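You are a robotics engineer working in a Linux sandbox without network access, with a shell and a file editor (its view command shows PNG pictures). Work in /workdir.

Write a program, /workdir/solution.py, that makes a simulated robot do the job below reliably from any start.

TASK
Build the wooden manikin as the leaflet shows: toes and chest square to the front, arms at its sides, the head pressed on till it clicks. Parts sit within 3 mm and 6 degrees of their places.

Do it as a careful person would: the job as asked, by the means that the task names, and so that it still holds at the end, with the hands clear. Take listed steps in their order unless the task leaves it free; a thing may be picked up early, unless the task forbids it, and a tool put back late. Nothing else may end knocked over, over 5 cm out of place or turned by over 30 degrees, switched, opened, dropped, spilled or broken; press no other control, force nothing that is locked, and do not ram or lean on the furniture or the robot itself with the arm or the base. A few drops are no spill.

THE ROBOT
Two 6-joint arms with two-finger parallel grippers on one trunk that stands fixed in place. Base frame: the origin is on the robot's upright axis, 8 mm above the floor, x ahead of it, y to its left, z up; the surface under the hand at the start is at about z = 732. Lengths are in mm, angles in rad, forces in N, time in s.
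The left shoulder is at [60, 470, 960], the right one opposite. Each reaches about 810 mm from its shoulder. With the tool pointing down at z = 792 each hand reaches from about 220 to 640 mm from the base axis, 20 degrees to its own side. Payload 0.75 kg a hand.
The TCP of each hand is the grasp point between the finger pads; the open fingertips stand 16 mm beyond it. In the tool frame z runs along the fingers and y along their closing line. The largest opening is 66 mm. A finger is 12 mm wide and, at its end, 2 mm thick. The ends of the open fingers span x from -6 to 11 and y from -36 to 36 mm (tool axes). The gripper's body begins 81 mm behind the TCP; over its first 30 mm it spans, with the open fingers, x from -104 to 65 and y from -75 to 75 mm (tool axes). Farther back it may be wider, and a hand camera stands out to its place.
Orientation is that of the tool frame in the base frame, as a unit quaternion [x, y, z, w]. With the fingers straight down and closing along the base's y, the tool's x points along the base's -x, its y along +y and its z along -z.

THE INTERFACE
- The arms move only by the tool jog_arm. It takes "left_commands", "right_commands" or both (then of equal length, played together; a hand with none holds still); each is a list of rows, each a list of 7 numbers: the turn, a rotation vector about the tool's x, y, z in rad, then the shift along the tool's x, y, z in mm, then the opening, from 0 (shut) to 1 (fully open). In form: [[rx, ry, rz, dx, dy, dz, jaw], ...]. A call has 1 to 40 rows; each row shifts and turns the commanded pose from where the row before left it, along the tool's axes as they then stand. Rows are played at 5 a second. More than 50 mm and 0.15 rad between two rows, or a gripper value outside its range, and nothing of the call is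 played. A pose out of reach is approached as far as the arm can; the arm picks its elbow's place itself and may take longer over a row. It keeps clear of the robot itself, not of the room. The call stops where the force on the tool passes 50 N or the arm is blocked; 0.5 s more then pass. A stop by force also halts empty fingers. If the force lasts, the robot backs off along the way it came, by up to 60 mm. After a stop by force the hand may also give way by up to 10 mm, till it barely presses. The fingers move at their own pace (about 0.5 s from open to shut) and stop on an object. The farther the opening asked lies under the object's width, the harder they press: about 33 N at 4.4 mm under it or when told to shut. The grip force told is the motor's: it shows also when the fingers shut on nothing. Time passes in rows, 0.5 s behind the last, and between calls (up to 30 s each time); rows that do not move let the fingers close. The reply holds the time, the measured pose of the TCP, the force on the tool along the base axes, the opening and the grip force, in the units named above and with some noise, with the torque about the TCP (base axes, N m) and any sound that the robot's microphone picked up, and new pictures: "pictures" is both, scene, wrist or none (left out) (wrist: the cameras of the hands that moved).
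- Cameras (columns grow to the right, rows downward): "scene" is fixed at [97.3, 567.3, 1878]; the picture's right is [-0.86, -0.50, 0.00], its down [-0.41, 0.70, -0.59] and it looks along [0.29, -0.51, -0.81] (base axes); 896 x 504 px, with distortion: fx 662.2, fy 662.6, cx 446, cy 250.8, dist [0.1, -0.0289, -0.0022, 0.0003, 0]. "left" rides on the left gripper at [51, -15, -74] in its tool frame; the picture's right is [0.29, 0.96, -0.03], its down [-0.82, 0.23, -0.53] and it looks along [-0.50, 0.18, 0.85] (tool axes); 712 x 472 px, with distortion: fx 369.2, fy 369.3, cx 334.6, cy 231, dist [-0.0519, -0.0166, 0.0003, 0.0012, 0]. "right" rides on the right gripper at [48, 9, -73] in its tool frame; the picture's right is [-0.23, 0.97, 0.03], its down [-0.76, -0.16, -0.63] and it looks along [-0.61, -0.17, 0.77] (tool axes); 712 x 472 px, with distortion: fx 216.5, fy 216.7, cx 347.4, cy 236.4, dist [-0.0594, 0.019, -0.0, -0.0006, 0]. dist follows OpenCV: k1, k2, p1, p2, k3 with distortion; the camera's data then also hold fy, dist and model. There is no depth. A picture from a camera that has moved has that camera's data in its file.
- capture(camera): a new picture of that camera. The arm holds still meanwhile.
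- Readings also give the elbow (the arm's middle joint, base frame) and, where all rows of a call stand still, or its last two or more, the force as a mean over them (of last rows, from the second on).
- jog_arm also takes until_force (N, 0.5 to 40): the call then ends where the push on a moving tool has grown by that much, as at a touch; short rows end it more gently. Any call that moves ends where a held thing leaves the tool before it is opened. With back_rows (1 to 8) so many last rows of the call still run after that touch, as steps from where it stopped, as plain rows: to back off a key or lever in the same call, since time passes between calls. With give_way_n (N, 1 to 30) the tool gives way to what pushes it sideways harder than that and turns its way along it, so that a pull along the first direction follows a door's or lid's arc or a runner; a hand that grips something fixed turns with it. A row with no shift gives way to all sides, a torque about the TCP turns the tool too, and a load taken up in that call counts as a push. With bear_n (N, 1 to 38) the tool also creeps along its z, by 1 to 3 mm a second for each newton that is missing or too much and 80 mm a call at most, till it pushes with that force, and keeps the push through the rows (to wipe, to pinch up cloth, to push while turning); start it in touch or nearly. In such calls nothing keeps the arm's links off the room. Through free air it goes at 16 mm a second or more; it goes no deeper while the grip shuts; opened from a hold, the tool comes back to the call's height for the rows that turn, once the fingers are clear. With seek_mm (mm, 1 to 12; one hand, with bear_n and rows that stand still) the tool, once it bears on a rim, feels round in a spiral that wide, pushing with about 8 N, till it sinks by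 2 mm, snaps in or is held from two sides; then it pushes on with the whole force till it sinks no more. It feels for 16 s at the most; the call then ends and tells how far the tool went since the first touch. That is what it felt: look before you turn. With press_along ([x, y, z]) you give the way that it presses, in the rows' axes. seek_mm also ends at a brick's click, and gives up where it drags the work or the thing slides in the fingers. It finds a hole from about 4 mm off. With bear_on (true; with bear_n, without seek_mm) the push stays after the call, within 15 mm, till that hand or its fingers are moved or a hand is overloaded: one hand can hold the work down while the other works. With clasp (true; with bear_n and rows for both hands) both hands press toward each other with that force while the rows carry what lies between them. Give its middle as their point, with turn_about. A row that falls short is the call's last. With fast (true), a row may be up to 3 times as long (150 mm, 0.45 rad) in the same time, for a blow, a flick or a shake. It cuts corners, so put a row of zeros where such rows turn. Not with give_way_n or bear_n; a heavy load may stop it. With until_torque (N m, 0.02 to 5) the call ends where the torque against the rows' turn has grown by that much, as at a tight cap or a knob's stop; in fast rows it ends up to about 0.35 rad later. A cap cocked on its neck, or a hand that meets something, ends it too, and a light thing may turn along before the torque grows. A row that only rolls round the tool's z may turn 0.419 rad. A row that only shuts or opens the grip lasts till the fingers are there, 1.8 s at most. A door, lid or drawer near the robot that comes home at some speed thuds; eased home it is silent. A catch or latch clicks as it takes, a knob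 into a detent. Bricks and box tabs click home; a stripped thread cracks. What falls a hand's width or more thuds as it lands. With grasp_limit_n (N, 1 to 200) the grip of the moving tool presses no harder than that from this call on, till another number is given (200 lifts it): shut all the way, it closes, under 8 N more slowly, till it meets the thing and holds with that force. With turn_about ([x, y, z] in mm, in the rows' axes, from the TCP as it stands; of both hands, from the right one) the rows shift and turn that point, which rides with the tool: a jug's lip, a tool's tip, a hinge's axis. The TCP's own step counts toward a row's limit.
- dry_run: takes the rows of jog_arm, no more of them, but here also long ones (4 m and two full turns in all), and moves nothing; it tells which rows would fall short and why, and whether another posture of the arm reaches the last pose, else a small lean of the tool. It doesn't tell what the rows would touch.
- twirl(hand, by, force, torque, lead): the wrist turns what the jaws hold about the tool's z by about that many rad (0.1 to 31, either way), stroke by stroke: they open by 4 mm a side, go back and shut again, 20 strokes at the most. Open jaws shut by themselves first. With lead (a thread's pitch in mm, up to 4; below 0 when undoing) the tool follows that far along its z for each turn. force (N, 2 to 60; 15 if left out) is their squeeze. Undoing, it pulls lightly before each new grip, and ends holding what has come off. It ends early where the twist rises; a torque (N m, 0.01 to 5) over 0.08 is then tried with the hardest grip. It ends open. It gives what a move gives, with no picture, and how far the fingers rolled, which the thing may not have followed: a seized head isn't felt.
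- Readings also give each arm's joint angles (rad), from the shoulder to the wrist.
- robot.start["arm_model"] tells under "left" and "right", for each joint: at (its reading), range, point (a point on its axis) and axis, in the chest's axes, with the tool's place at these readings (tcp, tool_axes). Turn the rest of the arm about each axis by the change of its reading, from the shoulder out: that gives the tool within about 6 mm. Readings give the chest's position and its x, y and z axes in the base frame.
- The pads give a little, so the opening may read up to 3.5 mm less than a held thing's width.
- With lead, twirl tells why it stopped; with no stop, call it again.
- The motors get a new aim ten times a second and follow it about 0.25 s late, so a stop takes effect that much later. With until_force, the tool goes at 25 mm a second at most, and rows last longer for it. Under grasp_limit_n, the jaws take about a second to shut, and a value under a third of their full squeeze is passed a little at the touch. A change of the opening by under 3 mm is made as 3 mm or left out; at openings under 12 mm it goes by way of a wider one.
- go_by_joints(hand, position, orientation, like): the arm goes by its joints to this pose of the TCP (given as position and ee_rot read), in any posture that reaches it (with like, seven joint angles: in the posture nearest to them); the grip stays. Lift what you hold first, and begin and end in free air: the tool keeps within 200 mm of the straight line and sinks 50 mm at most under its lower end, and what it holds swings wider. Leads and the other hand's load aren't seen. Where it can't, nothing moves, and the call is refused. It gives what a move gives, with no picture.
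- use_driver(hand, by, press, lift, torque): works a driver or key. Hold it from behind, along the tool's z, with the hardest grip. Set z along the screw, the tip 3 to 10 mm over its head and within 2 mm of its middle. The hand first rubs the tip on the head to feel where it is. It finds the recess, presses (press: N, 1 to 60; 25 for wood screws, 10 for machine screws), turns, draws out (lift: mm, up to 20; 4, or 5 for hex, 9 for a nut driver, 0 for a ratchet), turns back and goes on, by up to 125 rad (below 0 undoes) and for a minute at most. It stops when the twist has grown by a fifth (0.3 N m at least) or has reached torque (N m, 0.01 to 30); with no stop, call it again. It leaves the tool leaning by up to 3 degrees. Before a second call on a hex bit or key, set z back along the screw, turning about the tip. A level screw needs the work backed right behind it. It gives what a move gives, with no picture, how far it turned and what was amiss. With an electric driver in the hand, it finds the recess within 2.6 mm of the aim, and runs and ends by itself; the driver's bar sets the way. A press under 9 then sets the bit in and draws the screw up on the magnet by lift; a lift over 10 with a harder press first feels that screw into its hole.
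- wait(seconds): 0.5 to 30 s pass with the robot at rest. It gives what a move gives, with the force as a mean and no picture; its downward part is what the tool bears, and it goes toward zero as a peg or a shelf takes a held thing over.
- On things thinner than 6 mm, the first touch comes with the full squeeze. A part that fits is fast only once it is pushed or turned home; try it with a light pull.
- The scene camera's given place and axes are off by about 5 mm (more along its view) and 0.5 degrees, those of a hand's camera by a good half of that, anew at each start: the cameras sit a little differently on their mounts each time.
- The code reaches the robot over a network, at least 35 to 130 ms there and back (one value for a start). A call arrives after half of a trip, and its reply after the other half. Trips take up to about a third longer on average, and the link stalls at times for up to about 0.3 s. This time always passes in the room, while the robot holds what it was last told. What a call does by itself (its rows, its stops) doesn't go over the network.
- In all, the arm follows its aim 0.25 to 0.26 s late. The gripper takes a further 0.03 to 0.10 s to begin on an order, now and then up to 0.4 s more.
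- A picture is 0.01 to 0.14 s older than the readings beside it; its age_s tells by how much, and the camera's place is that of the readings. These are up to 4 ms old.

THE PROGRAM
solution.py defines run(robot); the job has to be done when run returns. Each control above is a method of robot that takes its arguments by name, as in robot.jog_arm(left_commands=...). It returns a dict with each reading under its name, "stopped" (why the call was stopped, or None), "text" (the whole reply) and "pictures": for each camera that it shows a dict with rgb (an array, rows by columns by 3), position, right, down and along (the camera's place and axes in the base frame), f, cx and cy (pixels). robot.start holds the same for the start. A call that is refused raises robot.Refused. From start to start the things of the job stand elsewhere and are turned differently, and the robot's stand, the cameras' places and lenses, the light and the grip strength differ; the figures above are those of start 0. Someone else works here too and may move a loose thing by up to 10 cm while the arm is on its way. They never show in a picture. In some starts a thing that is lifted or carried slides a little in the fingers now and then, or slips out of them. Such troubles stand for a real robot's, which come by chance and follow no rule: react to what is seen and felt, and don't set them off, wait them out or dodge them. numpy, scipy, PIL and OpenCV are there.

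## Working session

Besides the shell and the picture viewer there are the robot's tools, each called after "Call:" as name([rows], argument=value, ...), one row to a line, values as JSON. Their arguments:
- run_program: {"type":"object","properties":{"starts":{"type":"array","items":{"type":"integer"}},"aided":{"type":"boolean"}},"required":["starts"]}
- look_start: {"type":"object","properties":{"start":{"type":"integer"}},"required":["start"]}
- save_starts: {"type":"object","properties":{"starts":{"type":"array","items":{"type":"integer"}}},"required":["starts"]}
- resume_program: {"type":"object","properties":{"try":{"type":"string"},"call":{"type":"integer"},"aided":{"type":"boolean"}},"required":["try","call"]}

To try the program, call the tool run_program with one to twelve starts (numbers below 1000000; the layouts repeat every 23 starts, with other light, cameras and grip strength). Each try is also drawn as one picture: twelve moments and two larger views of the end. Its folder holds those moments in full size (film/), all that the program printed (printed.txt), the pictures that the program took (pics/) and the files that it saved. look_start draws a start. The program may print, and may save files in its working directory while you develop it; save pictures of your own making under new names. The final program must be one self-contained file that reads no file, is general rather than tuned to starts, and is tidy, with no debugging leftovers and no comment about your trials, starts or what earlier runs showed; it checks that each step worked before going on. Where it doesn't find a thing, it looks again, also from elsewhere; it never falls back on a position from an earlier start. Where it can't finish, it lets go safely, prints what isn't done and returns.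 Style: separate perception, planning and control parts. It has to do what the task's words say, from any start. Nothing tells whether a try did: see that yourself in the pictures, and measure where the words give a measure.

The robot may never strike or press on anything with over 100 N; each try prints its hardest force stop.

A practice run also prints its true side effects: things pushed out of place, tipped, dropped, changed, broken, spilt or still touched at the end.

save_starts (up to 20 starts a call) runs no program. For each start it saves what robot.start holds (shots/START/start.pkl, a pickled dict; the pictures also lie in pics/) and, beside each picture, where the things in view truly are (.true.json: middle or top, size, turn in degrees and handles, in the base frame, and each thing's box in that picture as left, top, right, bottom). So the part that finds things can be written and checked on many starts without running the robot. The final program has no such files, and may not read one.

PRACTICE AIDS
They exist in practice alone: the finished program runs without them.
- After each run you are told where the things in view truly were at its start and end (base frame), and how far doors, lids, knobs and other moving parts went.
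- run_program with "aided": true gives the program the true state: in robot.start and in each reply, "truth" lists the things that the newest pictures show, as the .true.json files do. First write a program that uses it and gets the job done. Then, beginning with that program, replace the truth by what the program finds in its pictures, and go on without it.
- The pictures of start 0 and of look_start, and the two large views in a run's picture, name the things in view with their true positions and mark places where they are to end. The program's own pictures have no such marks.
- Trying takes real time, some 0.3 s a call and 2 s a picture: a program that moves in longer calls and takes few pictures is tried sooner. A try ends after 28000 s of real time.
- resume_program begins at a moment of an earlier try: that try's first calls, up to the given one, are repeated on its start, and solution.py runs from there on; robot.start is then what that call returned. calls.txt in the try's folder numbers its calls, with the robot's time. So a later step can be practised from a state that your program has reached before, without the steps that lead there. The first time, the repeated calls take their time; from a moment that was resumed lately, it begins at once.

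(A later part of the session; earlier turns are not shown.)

```bash
cd /workdir && cat src/40_planning.py src/42_grips.py | cut -c1-220 | head -330
```

```text
# ======================================================================================
# Planning: free space and views
# ======================================================================================

class Room:
    """What an arm has to keep clear of: points on things, the surface below and the trunk."""
    PLENTY, TRUNK_FRONT = 30.0, 120.0

    def __init__(self, points, floor):
        self.points, self.floor, self.tree = points, floor, cKDTree(points, balanced_tree=False)

    def beside(self, arm, q, width):
        """The same room with another arm in it."""
        return Room(np.concatenate([self.points, arm_points(arm, q, width)]), self.floor)

    def gaps(self, solids, poses, least=-np.inf):
        """The smallest gap of solids at each of some poses; the search ends once one is under least."""
        poses = poses.reshape(-1, 4, 4)
        gaps = np.full(len(poses), self.PLENTY)
        for solid in solids:
            if solid not in LINK:
                corners = apply(poses, solid.corners)
                gaps = np.minimum(gaps, np.minimum(corners[..., 2] - self.floor(corners), corners[..., 0] - self.TRUNK_FRONT).min(axis=1))
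            if np.any(gaps < least):
                break
            middles = cKDTree(apply(poses, solid.middle[None])[:, 0])
            pairs = middles.sparse_distance_matrix(self.tree, solid.radius + max(gaps.max(), 0), output_type="ndarray")
            for index in np.unique(pairs["i"]):
                near = self.points[pairs["j"][pairs["i"] == index]]
                gaps[index] = min(gaps[index], solid.distance((near - poses[index, :3, 3]) @ poses[index, :3, :3]).min())
        return gaps

    def arm_gaps(self, arm, path, front, least=-np.inf):
        """The gaps of an arm, with the given solids in front of its hand, along a joint path."""
        upper, fore, tool = arm.chain.frames(path)
        gaps = self.gaps(front + hand_back(arm.mount), tool, least)
        if np.any(gaps < least):
            return gaps
        return np.minimum.reduce([gaps, self.gaps(LINK, upper, least), self.gaps(LINK, fore, least)])

    def is_free(self, arm, path, margin):
        return arm.chain.within_limits(path, 0.0).all() and np.all(self.arm_gaps(arm, path, arm.front, margin) >= margin)


def arm_points(arm, q, width):
    upper, fore, tool = arm.chain.frames(q)
    hand = fingers(round(min(width + PLAY, FULL_OPENING))) + hand_back(arm.mount)
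    return np.concatenate([apply(pose, coarse_skin(solid)) for pose, solids in ((upper, LINK), (fore, LINK), (tool, hand)) for solid in solids])


def joint_path(waypoints):
    """Joint values about 30 mm apart, straight in joint space from one waypoint to the next."""
    return np.concatenate([np.linspace(a, b, 2 + int(np.abs(b - a) @ [700, 700, 500, 200, 250, 110] / 30))[1:]
                           for a, b in itertools.pairwise(waypoints)])


def find_route(arm, goal, room):
    """A joint path from where the arm is to the goal, going over or round what is in the way."""
    ends = np.array([arm.q, goal])
    tight, places = room.arm_gaps(arm, ends, arm.front) - 2, arm.chain.pose(ends)[:, :3, 3]
    chance = np.random.default_rng(0)
    for attempt in range(150):
        lift = 0.1 * (attempt % 7)
        vias = ends + lift * np.array([0, -1, 0.4 * (attempt // 7 % 3), 0, 0, 0])
        vias += chance.normal(0, 0.5 * lift, vias.shape) * (attempt >= 21)
        vias[:, 4] = np.maximum(vias[:, 4], ends[:, 4].clip(max=0.25))
        path = joint_path([arm.q, *vias[:2 * (lift > 0)], goal])
        away = length(arm.chain.pose(path)[:, None, :3, 3] - places)
        if room.is_free(arm, path, (tight + 0.2 * np.maximum(away - 40, 0)).min(axis=1).clip(max=25 - 0.1 * attempt)):
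            return path
    raise NoWay(f"the {arm.side} arm finds no free way")


def rest_posture(arm):
    return arm.chain.solve_read(shift(arm.chain.shoulder) @ spin(-0.25 * np.sign(arm.chain.shoulder[1]))
                                @ shift([250, 0, 120]) @ pointing(0, 1.4, 0))


def strain(arm, q, margin=0.06):
    """How awkward postures are; infinite for those that the arm can't take."""
    chain = arm.chain
    cost = (0.4 * q[..., 3] ** 2 + 4 * np.maximum(0.7 - q[..., 4], 0) + 3 * np.maximum(chain.crank + 0.7 - q[..., 2], 0)
            + 4 * np.maximum(0.3 - np.minimum(q - chain.low, chain.high - q), 0).sum(axis=-1))
    return np.where(chain.within_limits(q, margin) & (np.abs(q[..., 3]) < 2.5 - 5 * margin), cost, np.inf)


def shortest_tour(start, postures):
    tour, left = [start], list(postures)
    while left:
        tour.append(left.pop(int(np.argmin(np.abs(left - tour[-1]) @ [2, 2, 2, 1, 1, 1]))))
    return tour[1:]


def survey_postures(arm, targets, pitches, distances, room, chance):
    """One posture for each target that looks at it within the given ranges, all as unlike as can be."""
    chosen, count = [], 400
    for target in targets:
        azimuth = np.arctan2(*(target - arm.chain.shoulder)[1::-1]) + chance.uniform(-1.5, 1.5, count)
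        poses = (shift(target) @ pointing(azimuth, chance.uniform(*pitches, count), chance.uniform(-3, 3, count))
                 @ shift(np.outer(chance.uniform(*distances, count), [0.2, 0, -1])))
        q = arm.chain.solve(poses[(poses[:, 0, 3] > 180) & (np.abs(poses[:, 1, 3]) < 480)])
        q = q[strain(arm, q) < 3]
        if chosen:
            q = q[np.argsort(-length((q[:, None] - chosen) * [3, 2, 2, 1, 2, 0.5]).min(axis=1))]
        chosen += itertools.islice((one for one in q if room.is_free(arm, one, 29)), 1)
    return shortest_tour(arm.q, chosen)


def view_postures(arm, probes, covers, earlier, room):
    """Postures, best first, that show some points from near by, and not as the earlier eyes saw them."""
    target = probes.mean(axis=0)
    azimuth, pitch, roll, distance = combinations_of(full_turn(24), np.arange(0.0, 1.5, 0.2), full_turn(6), [55, 85, 125, 180, 280])
    poses = shift(target) @ pointing(azimuth, pitch, roll) @ shift(np.outer(distance, [0.3, 0, -1]))
    q, eyes = arm.chain.solve(poses), (poses @ arm.mount)[:, :3, 3]
    rays = unit(eyes - target)
    merit = np.mean([~hidden(probe, eyes, covers) for probe in probes], axis=0) ** 2 * (rays[:, 2] > -0.1)
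    merit *= (0.15 + np.min([length(np.cross(rays, unit(eye - target))) for eye in earlier] + [length(rays[:, :2])], axis=0))
    merit /= length(eyes - target) * (1 + 0.1 * strain(arm, q) + 0.03 * np.nansum(np.abs(q - arm.q), axis=1))
    return (q[index] for index in np.argsort(-merit) if merit[index] > 0 and room.is_free(arm, q[index], 22))


# ======================================================================================
# Planning: grips and seats
# ======================================================================================

PLAY = 10.0                     # how much wider than a part the fingers open
NO_WAY_YET = 80.0               # the cost of the rest of a way that is not known yet
APPROACH, HOVER = 45.0, 22.0    # the straight ways along the fingers and over a seat or its pin

# Where each thing may be pinched: the point, the headings from which the hand may come, and how
# much less this pinch is liked.
ALONG_X, ALONG_Y, ALL_ROUND = full_turn(2), full_turn(2) + np.pi / 2, full_turn(24)
PINCHES = {
    "plinth": [((0, 0, 70), ALONG_Y, 0), ((0, 0, 130), ALONG_Y, 0)],
    "shin": [((0, 0, 40), ALL_ROUND, 0), ((0, 0, 49), ALL_ROUND, 1.5), ((0, 0, 30), ALL_ROUND, 1.5), ((0, -20, 4), ALL_ROUND, 5)],
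    "thigh": [((0, 0, 46), ALL_ROUND, 0), ((0, 0, 33), ALL_ROUND, 1.5), ((0, 0, 52), ALL_ROUND + np.pi / 24, 3)],
    "hip": [((0, 0, 10), ALONG_X, 0), ((0, 0, 10), ALL_ROUND, 1.5), ((0, 0, 17), ALL_ROUND, 3), ((0, 0, 50), full_turn(12), 12)],
    "waist": [((0, 0, 8.5), ALL_ROUND, 0)],
    "chest": [((0, 0, 38), ALL_ROUND, 0), ((0, 0, 13), ALL_ROUND, 4)],
    "arm": [((12.6, 0, -7), ALL_ROUND, 0), ((0, 0, 7.25), ALL_ROUND, 0.5), ((13.6, 0, -22), ALL_ROUND, 2)],
    "head": [((0, 0, 30), ALL_ROUND, 0)],
}


@dataclass(frozen=True)
class Step:
    """A step of the leaflet: the part, and the figure's side (+1 or -1) where there are two."""
    name: str
    side: int = 0


HIP, CHEST, HEAD = Step("hip"), Step("chest"), Step("head")
STEPS = [Step("shin", 1), Step("shin", -1), Step("thigh", 1), Step("thigh", -1), HIP, Step("waist"), CHEST,
         Step("arm", 1), Step("arm", -1), HEAD]


@dataclass
class Seat:
    """A place for a thing: a point of its owner, over which the owner's pin rises so far.

    The ways are the attitudes that the thing may have there, against the heading of the front.
    """
    owner: Thing
    point: tuple
    ways: np.ndarray
    front: Thing
    rise: float = 0.0
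    step: Step = None

    @property
    def halt(self):
        """The height down to which a part slides freely."""
        return 9.0 if self.step == HEAD else 4.0

    def frame(self, height=0.0):
        return shift(apply(self.owner.at(*self.point), UP * height)) @ spin(heading(self.front.pose))

    def nearest(self, part, height=0.0):
        """The allowed pose, at a height over the seat, that asks the least turn of the part."""
        poses, turn = self.frame(height) @ self.ways, part.pose[:3, :3]
        if part.name not in ROUND_PARTS:
            return poses[np.sum(poses[:, :3, :3] * turn, axis=(1, 2)).argmax()]
        pose = poses[np.argmax(poses[:, :3, 2] @ turn[:, 2])]
        return pose_of(swing(turn[:, 2], pose[:3, 2]) @ turn, pose[:3, 3])

    def offset(self, part):
        """How far a part is over the seat and beside its pin, and how far it is turned and tilted."""
        height = part.pose[2, 3] - self.nearest(part)[2, 3]
        twist = twist_between(self.nearest(part, height), part.pose)
        return Offset(height, length(twist[3:]), twist[2], length(twist[:2]))

    def holds(self, part):
        """Whether the seat's pin is in the part's bore."""
        offset = self.offset(part)
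        return -4 < offset.height < self.rise - 3 and offset.aside < 2.5 and abs(part.pose[2, 2]) > 0.95


Offset = namedtuple("Offset", "height aside turn tilt")


def seat_for(scene, step):
    legs, trunk = ("plinth", "shin", "thigh", "hip"), ("hip", "waist", "chest", "head")
    if step.name in legs:
        owner, x, top = scene.plinth, step.side * LEG_SPREAD, ROD_TOP
        z = sum(HEIGHT[name] for name in legs[:legs.index(step.name)])
    elif step.name in trunk:
        owner, x, top = scene.built[HIP], 0, SPINE_TOP
        z = sum(HEIGHT[name] for name in trunk[:trunk.index(step.name)])
    else:
        owner, z, top = scene.built[CHEST], SHOULDER_SEAT, SHOULDER_TOP
        x = step.side * SHOULDER_SPREAD * np.sign(owner.pose[:3, 0] @ scene.plinth.pose[:3, 0])
    turns = {"shin": [0], "arm": [np.arccos(step.side)], "hip": ALONG_X, "chest": ALONG_X}.get(step.name, ALL_ROUND)
    return Seat(owner, (x, 0, z), spin(turns), scene.plinth, (top - z) * owner.scale, step)


def open_seats(scene):
    """The seats that the leaflet fills next."""
    steps = [step for step in STEPS if step not in scene.built]
    return [seat_for(scene, step) for step in steps if step.name == steps[0].name]


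def post_seats(scene):
    board = scene.board
    return [Seat(board, (*post, POST_SEAT), spin(ALL_ROUND), board, (POST_TOP - POST_SEAT) * board.scale) for post in POSTS]


def lowered(arm):
    """The attitude of a held part as it is, lowered till it or a finger meets the plane z = 0."""
    lowest = min(apply(arm.pose, solid.corners)[:, 2].min() for solid in arm.front)
    return pose_of(arm.held.pose[:3, :3], UP * (arm.held.pose[2, 3] - lowest))


def waiting_seats(scene, part, attitudes, chance):
    """Free places on the board and its posts, near the robot, where a part can wait for a new grip."""
    board, taken, rated = scene.board, cKDTree(scene.obstacles(without=part)[:, :2]), []
    corners = thinned(part.shape.skin, 8.0)
    for attitude in itertools.islice(itertools.cycle(attitudes), 2000):
        seat = Seat(board, (*chance.uniform(-1, 1, 2) * BOARD[:2], BOARD[2]), spin(chance.uniform(0, 2 * np.pi, 1)) @ attitude, board)
        points = apply(seat.frame() @ seat.ways[0], corners)
        gap = taken.query(points[:, :2])[0].min()
        if gap > 10:
            rated.append((0.1 * points[:, 0].mean() - min(gap, 30), seat))
    posts = [seat for seat in post_seats(scene) if part.name == "arm"
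             and all(seat.offset(other).aside > 10 for other in scene.loose if other is not part)]
    return ([replace(seat, ways=way[None]) for seat in posts for way in seat.ways]
            + [seat for _, seat in sorted(rated, key=first)[:80]])


def depth_on_board(board, points):
    return (np.multiply(BOARD[:2], board.scale) - np.abs(apply(inverse(board.pose), points)[..., :2])).min(axis=-1)


def plinth_seat(scene):
    """A spot near the plinth where it stands level and well inside the board's edge."""
    board, plinth = scene.board, scene.plinth
    spots = map_points(2.0, 0, (-46, 47), (-46, 47)).reshape(-1, 3)
    spots = spots[length(spots) < 44] + [*plinth.pose[:2, 3], board.at(0, 0, BOARD[2])[2, 3]]
    obstacles = scene.obstacles(without=plinth)
    obstacles = obstacles[np.abs(obstacles[:, 2] - spots[0, 2] - 20) < 17]
    gap = cKDTree(obstacles[:, :2]).query(spots[:, :2])[0] - 62 * plinth.scale
    cost = 30 / depth_on_board(board, spots).clip(0.1, 50) + 15 / gap.clip(0.1, 25) + 0.005 * length(spots - plinth.pose[:3, 3])
    return Seat(board, apply(inverse(board.pose), spots[cost.argmin()]) / board.scale,
                spin([heading(plinth.pose) - heading(board.pose)]), board)


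def stands_firm(scene):
    """Whether the plinth is level, and as far from tipping over the board's edge as it needs or can be."""
    now, best = depth_on_board(scene.board, np.array([scene.plinth.pose, plinth_seat(scene).frame()])[:, :3, 3])
    return angle_between(scene.plinth.pose[:3, 2], UP) < 2 * DEG and now > min(25, 0.6 * best)


Grips = namedtuple("Grips", "holds widths costs")


@functools.lru_cache(maxsize=None)
def grips_for(name, scale):
    """The ways to hold a thing: tool poses in its frame, widths and costs.

    A grip counts if both fingers first meet the thing near the pinch, about opposite each other.
    """
    found, skin = [], np.concatenate([solid.skin(1.2) for solid in kit_shape(name, scale).solids])
    widest = 18 if name == "arm" else 55
    rolls = np.add.outer(ALONG_X, [0, -0.3, 0.3] if name == "head" else [0]).ravel()
    for point, headings, cost in PINCHES[name]:
        for azimuth, pitch, roll, depth in itertools.product(headings, np.arange(-70, 91, 10) * DEG, rolls, (5, 11)):
            hold = shift(np.multiply(point, scale)) @ pointing(azimuth, pitch, roll) @ shift([-4, 0, -depth])
            points = apply(inverse(hold), skin)
            between = points[between_fingers(points)]
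            low, high = between[:, 1].min(), between[:, 1].max()
            touches = np.array([between[np.abs(between[:, 1] - y) < 0.25].mean(axis=0) for y in (low, high)])
            slant = angle_between(touches[1] - touches[0], [0, 1, 0]) + abs(wrap(roll, np.pi))
            if length(touches[:, ::2] - [4, depth]).max() < 11 and slant < 0.5 and points[:, 2].min() > -65 and high - low < widest:
                found.append((hold @ shift([0, (low + high) / 2, 0]), high - low, cost + 0.15 * (depth - 5) + 25 * slant ** 2))
    return Grips(*map(np.array, zip(*found)))


def cheapest(bounds, cost_of):
    """The least cost and its index, asking only for those costs that their lower bounds leave open."""
    best = np.inf, 0
    for index in np.argsort(bounds):
        if not bounds[index] < best[0]:
            break
        best = min(best, (cost_of(index), index))
    return best


class Station:
    """Rates how well an arm can take or leave a thing in one of some poses, with each grip.

    The empty hand moves along its fingers there, and the full one straight up or down.
    """
    least_gap, joint_margin = 0.7, 0.035

    def __init__(self, arm, room, grips, poses, lift, seat=None):
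        self.arm, self.room, self.grips, self.lift, self.seat, self.known = arm, room, grips, lift, seat, {}
        self.tools = poses @ grips.holds[:, None]
        self.strains = np.full(self.tools.shape[:2], np.inf)
        corners = np.concatenate([solid.corners for solid in fingers(10) + hand_back(arm.mount)])
        self.unrated = (self.tools[..., 2, :3] @ corners.T).min(axis=-1) + self.tools[..., 2, 3] > room.floor(poses[0, :3, 3]) - 11

    def bounds(self, wanted):
        """The least strain with each of the wanted grips."""
        fresh = self.unrated & wanted[:, None]
        paths = self.paths(self.tools[fresh])
        smooth = np.abs(np.diff(paths, axis=1)).max(axis=(1, 2)) < 0.4
        self.strains[fresh], self.unrated[fresh] = np.where(smooth, strain(self.arm, paths, self.joint_margin).max(axis=1), np.inf), False
        return self.strains.min(axis=1)

    def paths(self, tools):
        lifts = shift(np.linspace(0 * UP, self.lift * UP, 2 + int(self.lift / 30)))
```

```bash
cd /workdir && sed -n 205,370p src/42_grips.py; cat src/32_fitting.py
```

```text
        self.strains[fresh], self.unrated[fresh] = np.where(smooth, strain(self.arm, paths, self.joint_margin).max(axis=1), np.inf), False
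        return self.strains.min(axis=1)

    def paths(self, tools):
        lifts = shift(np.linspace(0 * UP, self.lift * UP, 2 + int(self.lift / 30)))
        return self.arm.chain.solve(np.concatenate([tools[:, None] @ shift(np.outer([1, 0.6, 0.3], -UP * APPROACH)),
                                                    lifts @ tools[:, None]], axis=1))

    def tightness(self, tool, width):
        key = (*tool[:3, :3].round(2).ravel(), *tool[:3, 3].round(), round(width))
            gap = self.room.arm_gaps(self.arm, self.paths(tool[None])[0], fingers(round(width + PLAY)), self.least_gap).min()
            self.known[key] = np.inf if gap < self.least_gap else max(12 / (1 + gap) - 1, 0)

    def best(self, grip):
        """The cost and the tool's pose for a grip."""
        tools, strains, width = self.tools[grip], self.strains[grip], self.grips.widths[grip]
        cost, way = cheapest(strains, lambda way: strains[way] + self.tightness(tools[way], width))
        return cost, tools[way]

    def choice(self):
        """A mixed choice of good grips, with their costs."""
        costs = self.grips.costs
        order = costs + self.bounds(costs < np.inf) + np.random.default_rng(0).uniform(0, 25, len(costs))
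        rated = ((grip, costs[grip] + self.best(grip)[0]) for grip in np.argsort(order)[:np.isfinite(order).sum()])
        return dict(itertools.islice((entry for entry in rated if entry[1] < np.inf), 24))

    def cost_with(self, other, grip):
        cost = self.best(grip)[0]
        return cost + other.best(grip)[0] if cost < np.inf else cost

    def move(self, part, grip, cost, seat):
        return Move(cost, part, self.arm, inverse(part.pose) @ self.tools[grip, 0], self.grips.widths[grip], self.lift, seat)


def seat_stations(rooms, grips, seats):
    return [Station(arm, room, grips, seat.frame() @ seat.ways, seat.rise + HOVER, seat) for seat in seats for arm, room in rooms.items()]


@dataclass
class Move:
    """A way for an arm to take a thing, lift it and bring it to a seat."""
    cost: float
    part: Thing
    arm: "Arm"
    hold: np.ndarray
    width: float
    lift: float
    seat: Seat


def best_move(part, sources, targets):
    moves = []
    for source, target in itertools.product(sources, targets):
        if source.arm is target.arm:
            costs = source.grips.costs
            bounds = costs + source.bounds(costs < np.inf)
            cost, grip = cheapest(bounds + target.bounds(bounds < np.inf), lambda grip: costs[grip] + source.cost_with(target, grip))
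            moves.append(source.move(part, grip, cost, target.seat))
    return min(moves, key=lambda move: move.cost, default=sources[0].move(part, 0, np.inf, None))


def part_stations(rooms, part, lift):
    if part.name in ROUND_PARTS:
        part.pose = part.pose @ spin(np.arctan2(-part.pose[2, 1], -part.pose[2, 0]))
    return [Station(arm, room, grips_for(part.name, part.scale), part.pose[None], lift) for arm, room in rooms.items()]


def plan_meeting(room, giver, hold, width, targets):
    """The cost and the posture at which an arm best offers its part to the other arm."""
    count, chance = 1500, np.random.default_rng(0)
    tools = pose_of(Rotation.random(count, chance).as_matrix(), chance.uniform([300, -150, 1000], [500, 150, 1150], (count, 3)))
    postures = giver.chain.solve(tools)
    easy = np.flatnonzero(strain(giver, postures) < 3)
    easy = easy[room.arm_gaps(giver, postures[easy], [block((-90, 90), (-90, 90), (-80, 90))]) > 25]
    best = np.inf, None
    for target in targets:
        for grip, cost in target.choice.items() if target.arm is not giver else ():
            taker = Station(target.arm, room, Grips(*(column[[grip]] for column in target.grips)), tools[easy] @ inverse(hold), 0.0)
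            taker.bounds(np.array([True]))
            costs = cost + taker.strains[0] + strain(giver, postures[easy])
            way = costs.argmin()
            if costs[way] < best[0]:
                taker.room, taker.least_gap = room.beside(giver, postures[easy[way]], width), 4.0
                cost = costs[way] + 3 * taker.tightness(taker.tools[0, way], taker.grips.widths[0])
                best = min(best, (cost, postures[easy[way]]), key=first)
    return best


def plan_move(scene, part, seats, rooms, chance):
    """The first move that brings a part towards one of the seats, with the cost of the whole way.

    Where no grip suits both ends well, the part is to be handed over (the move then has no seat),
    or put down where it can be gripped anew.
    """
    grips = grips_for(part.name, part.scale)
    sources, targets = part_stations(rooms, part, 35.0 if part.name == "arm" else 25.0), seat_stations(rooms, grips, seats)
    best = best_move(part, sources, targets)
    if best.cost < 14 or part is scene.plinth:
        return best
    room = Room(scene.obstacles(without=part), scene.floor)
    for source in sources:
        for grip, cost in list(source.choice.items())[:12]:
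            if cost + 6 < best.cost:
                cost += 4 + plan_meeting(room, source.arm, grips.holds[grip], grips.widths[grip], targets)[0]
                best = min(best, source.move(part, grip, cost, None), key=lambda one: one.cost)
    for seat in waiting_seats(scene, part, resting_poses(part.name, part.scale), chance):
        halts = seat_stations(rooms, grips, [seat])
        move = best_move(part, sources, halts)
        move.cost += 4 if seat.ways[0, 2, 2] > 0.98 else 9
        if move.cost + 2 < best.cost:
            move.cost += min(best_move(part, halts, targets).cost, NO_WAY_YET + seat.rise)
            best = min(best, move, key=lambda one: one.cost)
    return best


def stepping_stones(scene, part, seats, rooms, chance):
    """Waiting places from which one move brings a part to one of the seats."""
    grips = grips_for(part.name, part.scale)
    targets = seat_stations(rooms, grips, seats)
    rated = [(best_move(part, seat_stations(rooms, grips, [seat]), targets).cost, seat)
             for seat in waiting_seats(scene, part, resting_poses(part.name, part.scale), chance)]
    return [seat for cost, seat in sorted(rated, key=first)[:6] if cost < np.inf]


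def plan_clearing(scene, part, rooms, away_from, chance):
    """A move that takes a part out of the way to another one."""
    seats = [seat for seat in waiting_seats(scene, part, resting_poses(part.name, part.scale), chance)
             if length(seat.frame()[:3, 3] - away_from.middle) > 180]
    return best_move(part, part_stations(rooms, part, 35.0), seat_stations(rooms, grips_for(part.name, part.scale), seats))


def plan_turn(part, seat, rooms):
    """A grip with which a part that is on its pin can be set straight."""
    grips, goal = grips_for(part.name, part.scale), seat.nearest(part)[None]
    return best_move(part, part_stations(rooms, part, 2.0), [Station(arm, room, grips, goal, 2.0, seat) for arm, room in rooms.items()])


def plan_twist(part, rooms):
    """A steep pinch on a hanging arm's ball that spares its limb, with the tool's axis through the ball."""
    ball, *limb = part.shape.solids
    aside, pitch, roll = combinations_of(np.arange(-35, 36, 7) * DEG, np.arange(35, 111, 7) * DEG, ALONG_X)
    holds = shift(ball.middle) @ pose_of(about(0, aside)) @ pointing(np.pi, pitch, roll) @ shift([-1, 0, -10])
    skin = np.concatenate([solid.skin(1.2) for solid in limb])
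    holds = holds[[np.abs(points[between_fingers(points), 1]).max(initial=0) < 6.8 * part.scale for points in apply(inverse(holds), skin)]]
    wide, shut = ([Station(arm, room, Grips(holds, np.full(len(holds), width), 20 * (1 + holds[:, 2, 2])), part.pose[None], 0.0)
                   for arm, room in rooms.items()] for width in 14.7 * part.scale - np.array([0, PLAY]))
    return best_move(part, wide, shut)


def plan_delivery(arm, room, seats):
    """The seat that suits the grip which an arm has on its part best, and the tool's pose there."""
    grips = Grips((inverse(arm.held.pose) @ arm.pose)[None], [arm.width], None)
    options = []
    for station in seat_stations({arm: room}, grips, seats):
        station.least_gap, station.joint_margin = -0.6, 0.01
        station.bounds(np.array([True]))
        options.append((*station.best(0), station.seat))
    cost, tool, seat = min(options, key=first, default=(np.inf, None, None))
    return (seat, tool) if cost < np.inf else None


# ======================================================================================
# Perception: fitting shapes to pictures
# ======================================================================================

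def sample(image, pixels, smooth=cv2.INTER_LINEAR):
    return cv2.remap(image, pixels.astype(np.float32), None, smooth, borderMode=cv2.BORDER_REPLICATE)


def hidden(eye, points, bodies):
    """Which points an eye can't see for the bodies, given as pose, solids and a margin."""
    covered = np.zeros(len(points), bool)
    for pose, solids, margin in bodies:
        back = inverse(pose)
        local_eye, local_points = apply(back, eye), apply(back, points)
        for solid in solids:
            covered |= solid.hides(local_eye, local_points, margin)
    return covered


def find_edges(view, points, outward, reach):
    """Looks across an outline for edges that run along it.

    Gives for each point the offsets and strengths of the four best edges, and a pixel's size.
    """
    pixels = view.project(points)
    across = (view.project(points + 0.1 * outward) - pixels) * 10
    along = unit(view.project(points + 0.1 * np.cross(outward, unit(points - view.eye))) - pixels)
    count = int(np.clip(2 * reach * np.median(length(across)), 6, 40))
    offsets = np.linspace(-reach, reach, 2 * count + 1)
    lines = pixels[:, None] + offsets[:, None] * across[:, None]
    (left, top), (right, bottom) = np.maximum(lines.min(axis=(0, 1)) - 6, 0).astype(int), lines.max(axis=(0, 1)).astype(int) + 7
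    image = cv2.GaussianBlur(view.rgb[top:bottom, left:right].astype(np.float32), (5, 5), 0.7)
    lines -= [left, top]
    span = np.maximum(0.8, 0.7 * length(across) * reach / count)[:, None, None]

    def contrast(direction):
        ahead, behind = (sample(image, lines + way * span * direction[:, None], cv2.INTER_CUBIC) for way in (1, -1))
        grey = (ahead - behind).mean(axis=2)
        return np.hypot(grey, 1.5 * length(ahead - behind - grey[..., None])) / (40 + ahead.mean(axis=(1, 2)))[:, None]

    rise = contrast(along[:, ::-1] * [1, -1])
    before, here, after = rise[:, :-2], rise[:, 1:-1], rise[:, 2:]
    clean = np.maximum(here - contrast(along)[:, 1:-1], 0) * ((here > before) & (here >= after))
    places = offsets[1:-1] + reach / count * (after - before) / np.maximum(2 * (2 * here - before - after), 1e-9) * (clean > 0)
    best = np.argsort(-clean, axis=1)[:, :4]
    strength = np.take_along_axis(clean, best, axis=1)
    return np.take_along_axis(places, best, axis=1), strength ** 2 / (strength ** 2 + 0.04 ** 2), 1 / length(across)


def doubt(tilt=0.0, turn=0.0, aside=0.0, height=0.0, size=0.0):
    """How far a thing may be off in each of its seven unknowns."""
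    return np.array([tilt, tilt, turn, aside, aside, height, size])


def outline_evidence(things, views, others, reach, shifts):
    """The edges near the things' outlines, and how each unknown would move these outlines.

    After the things' own unknowns come the shifts: a small one for each view, and one of the
    other arm against the arm that took the first view.
    """
    rows, own = [], 7 * len(things)
    for v, view in enumerate(views):
        foreign = view.side != views[0].side
        for t, thing in enumerate(things):
            points, outward = thing.shape.outline(apply(inverse(thing.pose), view.eye))
            points, outward = apply(thing.pose, points), outward @ thing.pose[:3, :3].T
            shifted = points + shifts[v] + shifts[-1] * foreign
            keep = view.shows(view.project(shifted), 5)
            cover = [(one.pose, one.shape.solids, 0.0) for one in (*things, *others) if one is not thing]
            keep[keep] = ~hidden(view.eye, (points + 1.5 * unit(view.eye - points))[keep], view.hands + cover)
            if keep.sum() >= 5:
                levers, outward = points[keep] - thing.middle, outward[keep]
                effect = np.zeros((len(levers), own + shifts.size))
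                effect[:, 7 * t:7 * t + 7] = np.c_[np.cross(levers, outward), outward, np.sum(levers * outward, axis=1)]
                effect[:, own + 3 * v:own + 3 * v + 3], effect[:, -3:] = outward, outward * foreign
                rows.append((np.full(len(levers), t), effect, *find_edges(view, shifted[keep], outward, reach)))
    return [np.concatenate(column) for column in zip(*rows)]


def fit(doubts, views, others=(), reaches=(5.0, 2.0), play=0.35):
    """Moves things, given with their doubts, till their outlines lie on edges in the views.

    Notes each one's support. The other things only count as covering them. Each view but the
    first may be off its place by about the play.
    """
    things, own = list(doubts), 7 * len(doubts)
    spread = np.r_[np.ravel(list(doubts.values())), np.repeat([0.3] + [play] * (len(views) - 1) + [0.8], 3)]
    total, chance = np.zeros(len(spread)), np.random.default_rng(0)
    for reach in reaches:
        for thing in things:
            thing.support, thing.in_sight = 0.0, 0
        evidence = outline_evidence(things, views, [one for one in others if one not in doubts], reach, total[own:].reshape(-1, 3))
        if not evidence:
            return
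        owner, effect, offsets, strength, pixel = evidence
        effect, sharp = effect * spread, np.hypot(0.5 * pixel, 0.3)
        guesses = chance.normal(size=(1 if reach < 3 else 16, len(spread)))
        guesses[0] = 0
        for blur in np.linspace(0.3 * reach, 0, 8).tolist() + [0, 0]:
            width = np.hypot(sharp, blur)
            match = strength * np.exp(-0.5 * ((offsets - (guesses @ effect.T)[..., None]) / width[:, None]) ** 2)
            share = 0.3 * match / ((0.1 + match.sum(axis=2)) * width ** 2)[..., None]
            guesses = np.array([np.linalg.solve((effect.T * one.sum(axis=1)) @ effect + np.eye(len(spread)),
                                                (one * offsets).sum(axis=1) @ effect - total) for one in share])
        best = np.argmax(0.3 * np.log(0.1 + match.sum(axis=2)).sum(axis=1) - 0.5 * length(guesses + total) ** 2)
        total += guesses[best]
        for t, thing in enumerate(things):
            thing.adjust((guesses[best] * spread)[7 * t:7 * t + 7])
            thing.in_sight = np.sum(owner == t)
            thing.support = match[best, owner == t].max(axis=1).sum() / max(thing.in_sight, 20)


def fit_from(poses, thing, spread, views, others):
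    """Fits a thing from each of several poses and keeps the result that is borne out best."""
    twins = [replace(thing, pose=pose) for pose in poses]
    for twin in twins:
        fit({twin: spread}, views, [one for one in others if one is not thing])
    best = max(twins, key=lambda twin: twin.support * twin.in_sight / (twin.in_sight + 10))
    thing.pose, thing.support, thing.in_sight = best.pose, best.support, best.in_sight


def is_gone(thing, views, others):
    """Whether the views show clearly that a thing is not where it was."""
    twin = replace(thing)
    fit_from([thing.pose], twin, doubt(0.01, 0.03, 1.0, 0.5), views, [one for one in others if one is not thing])
    return twin.in_sight > 40 and twin.support < 0.3
```

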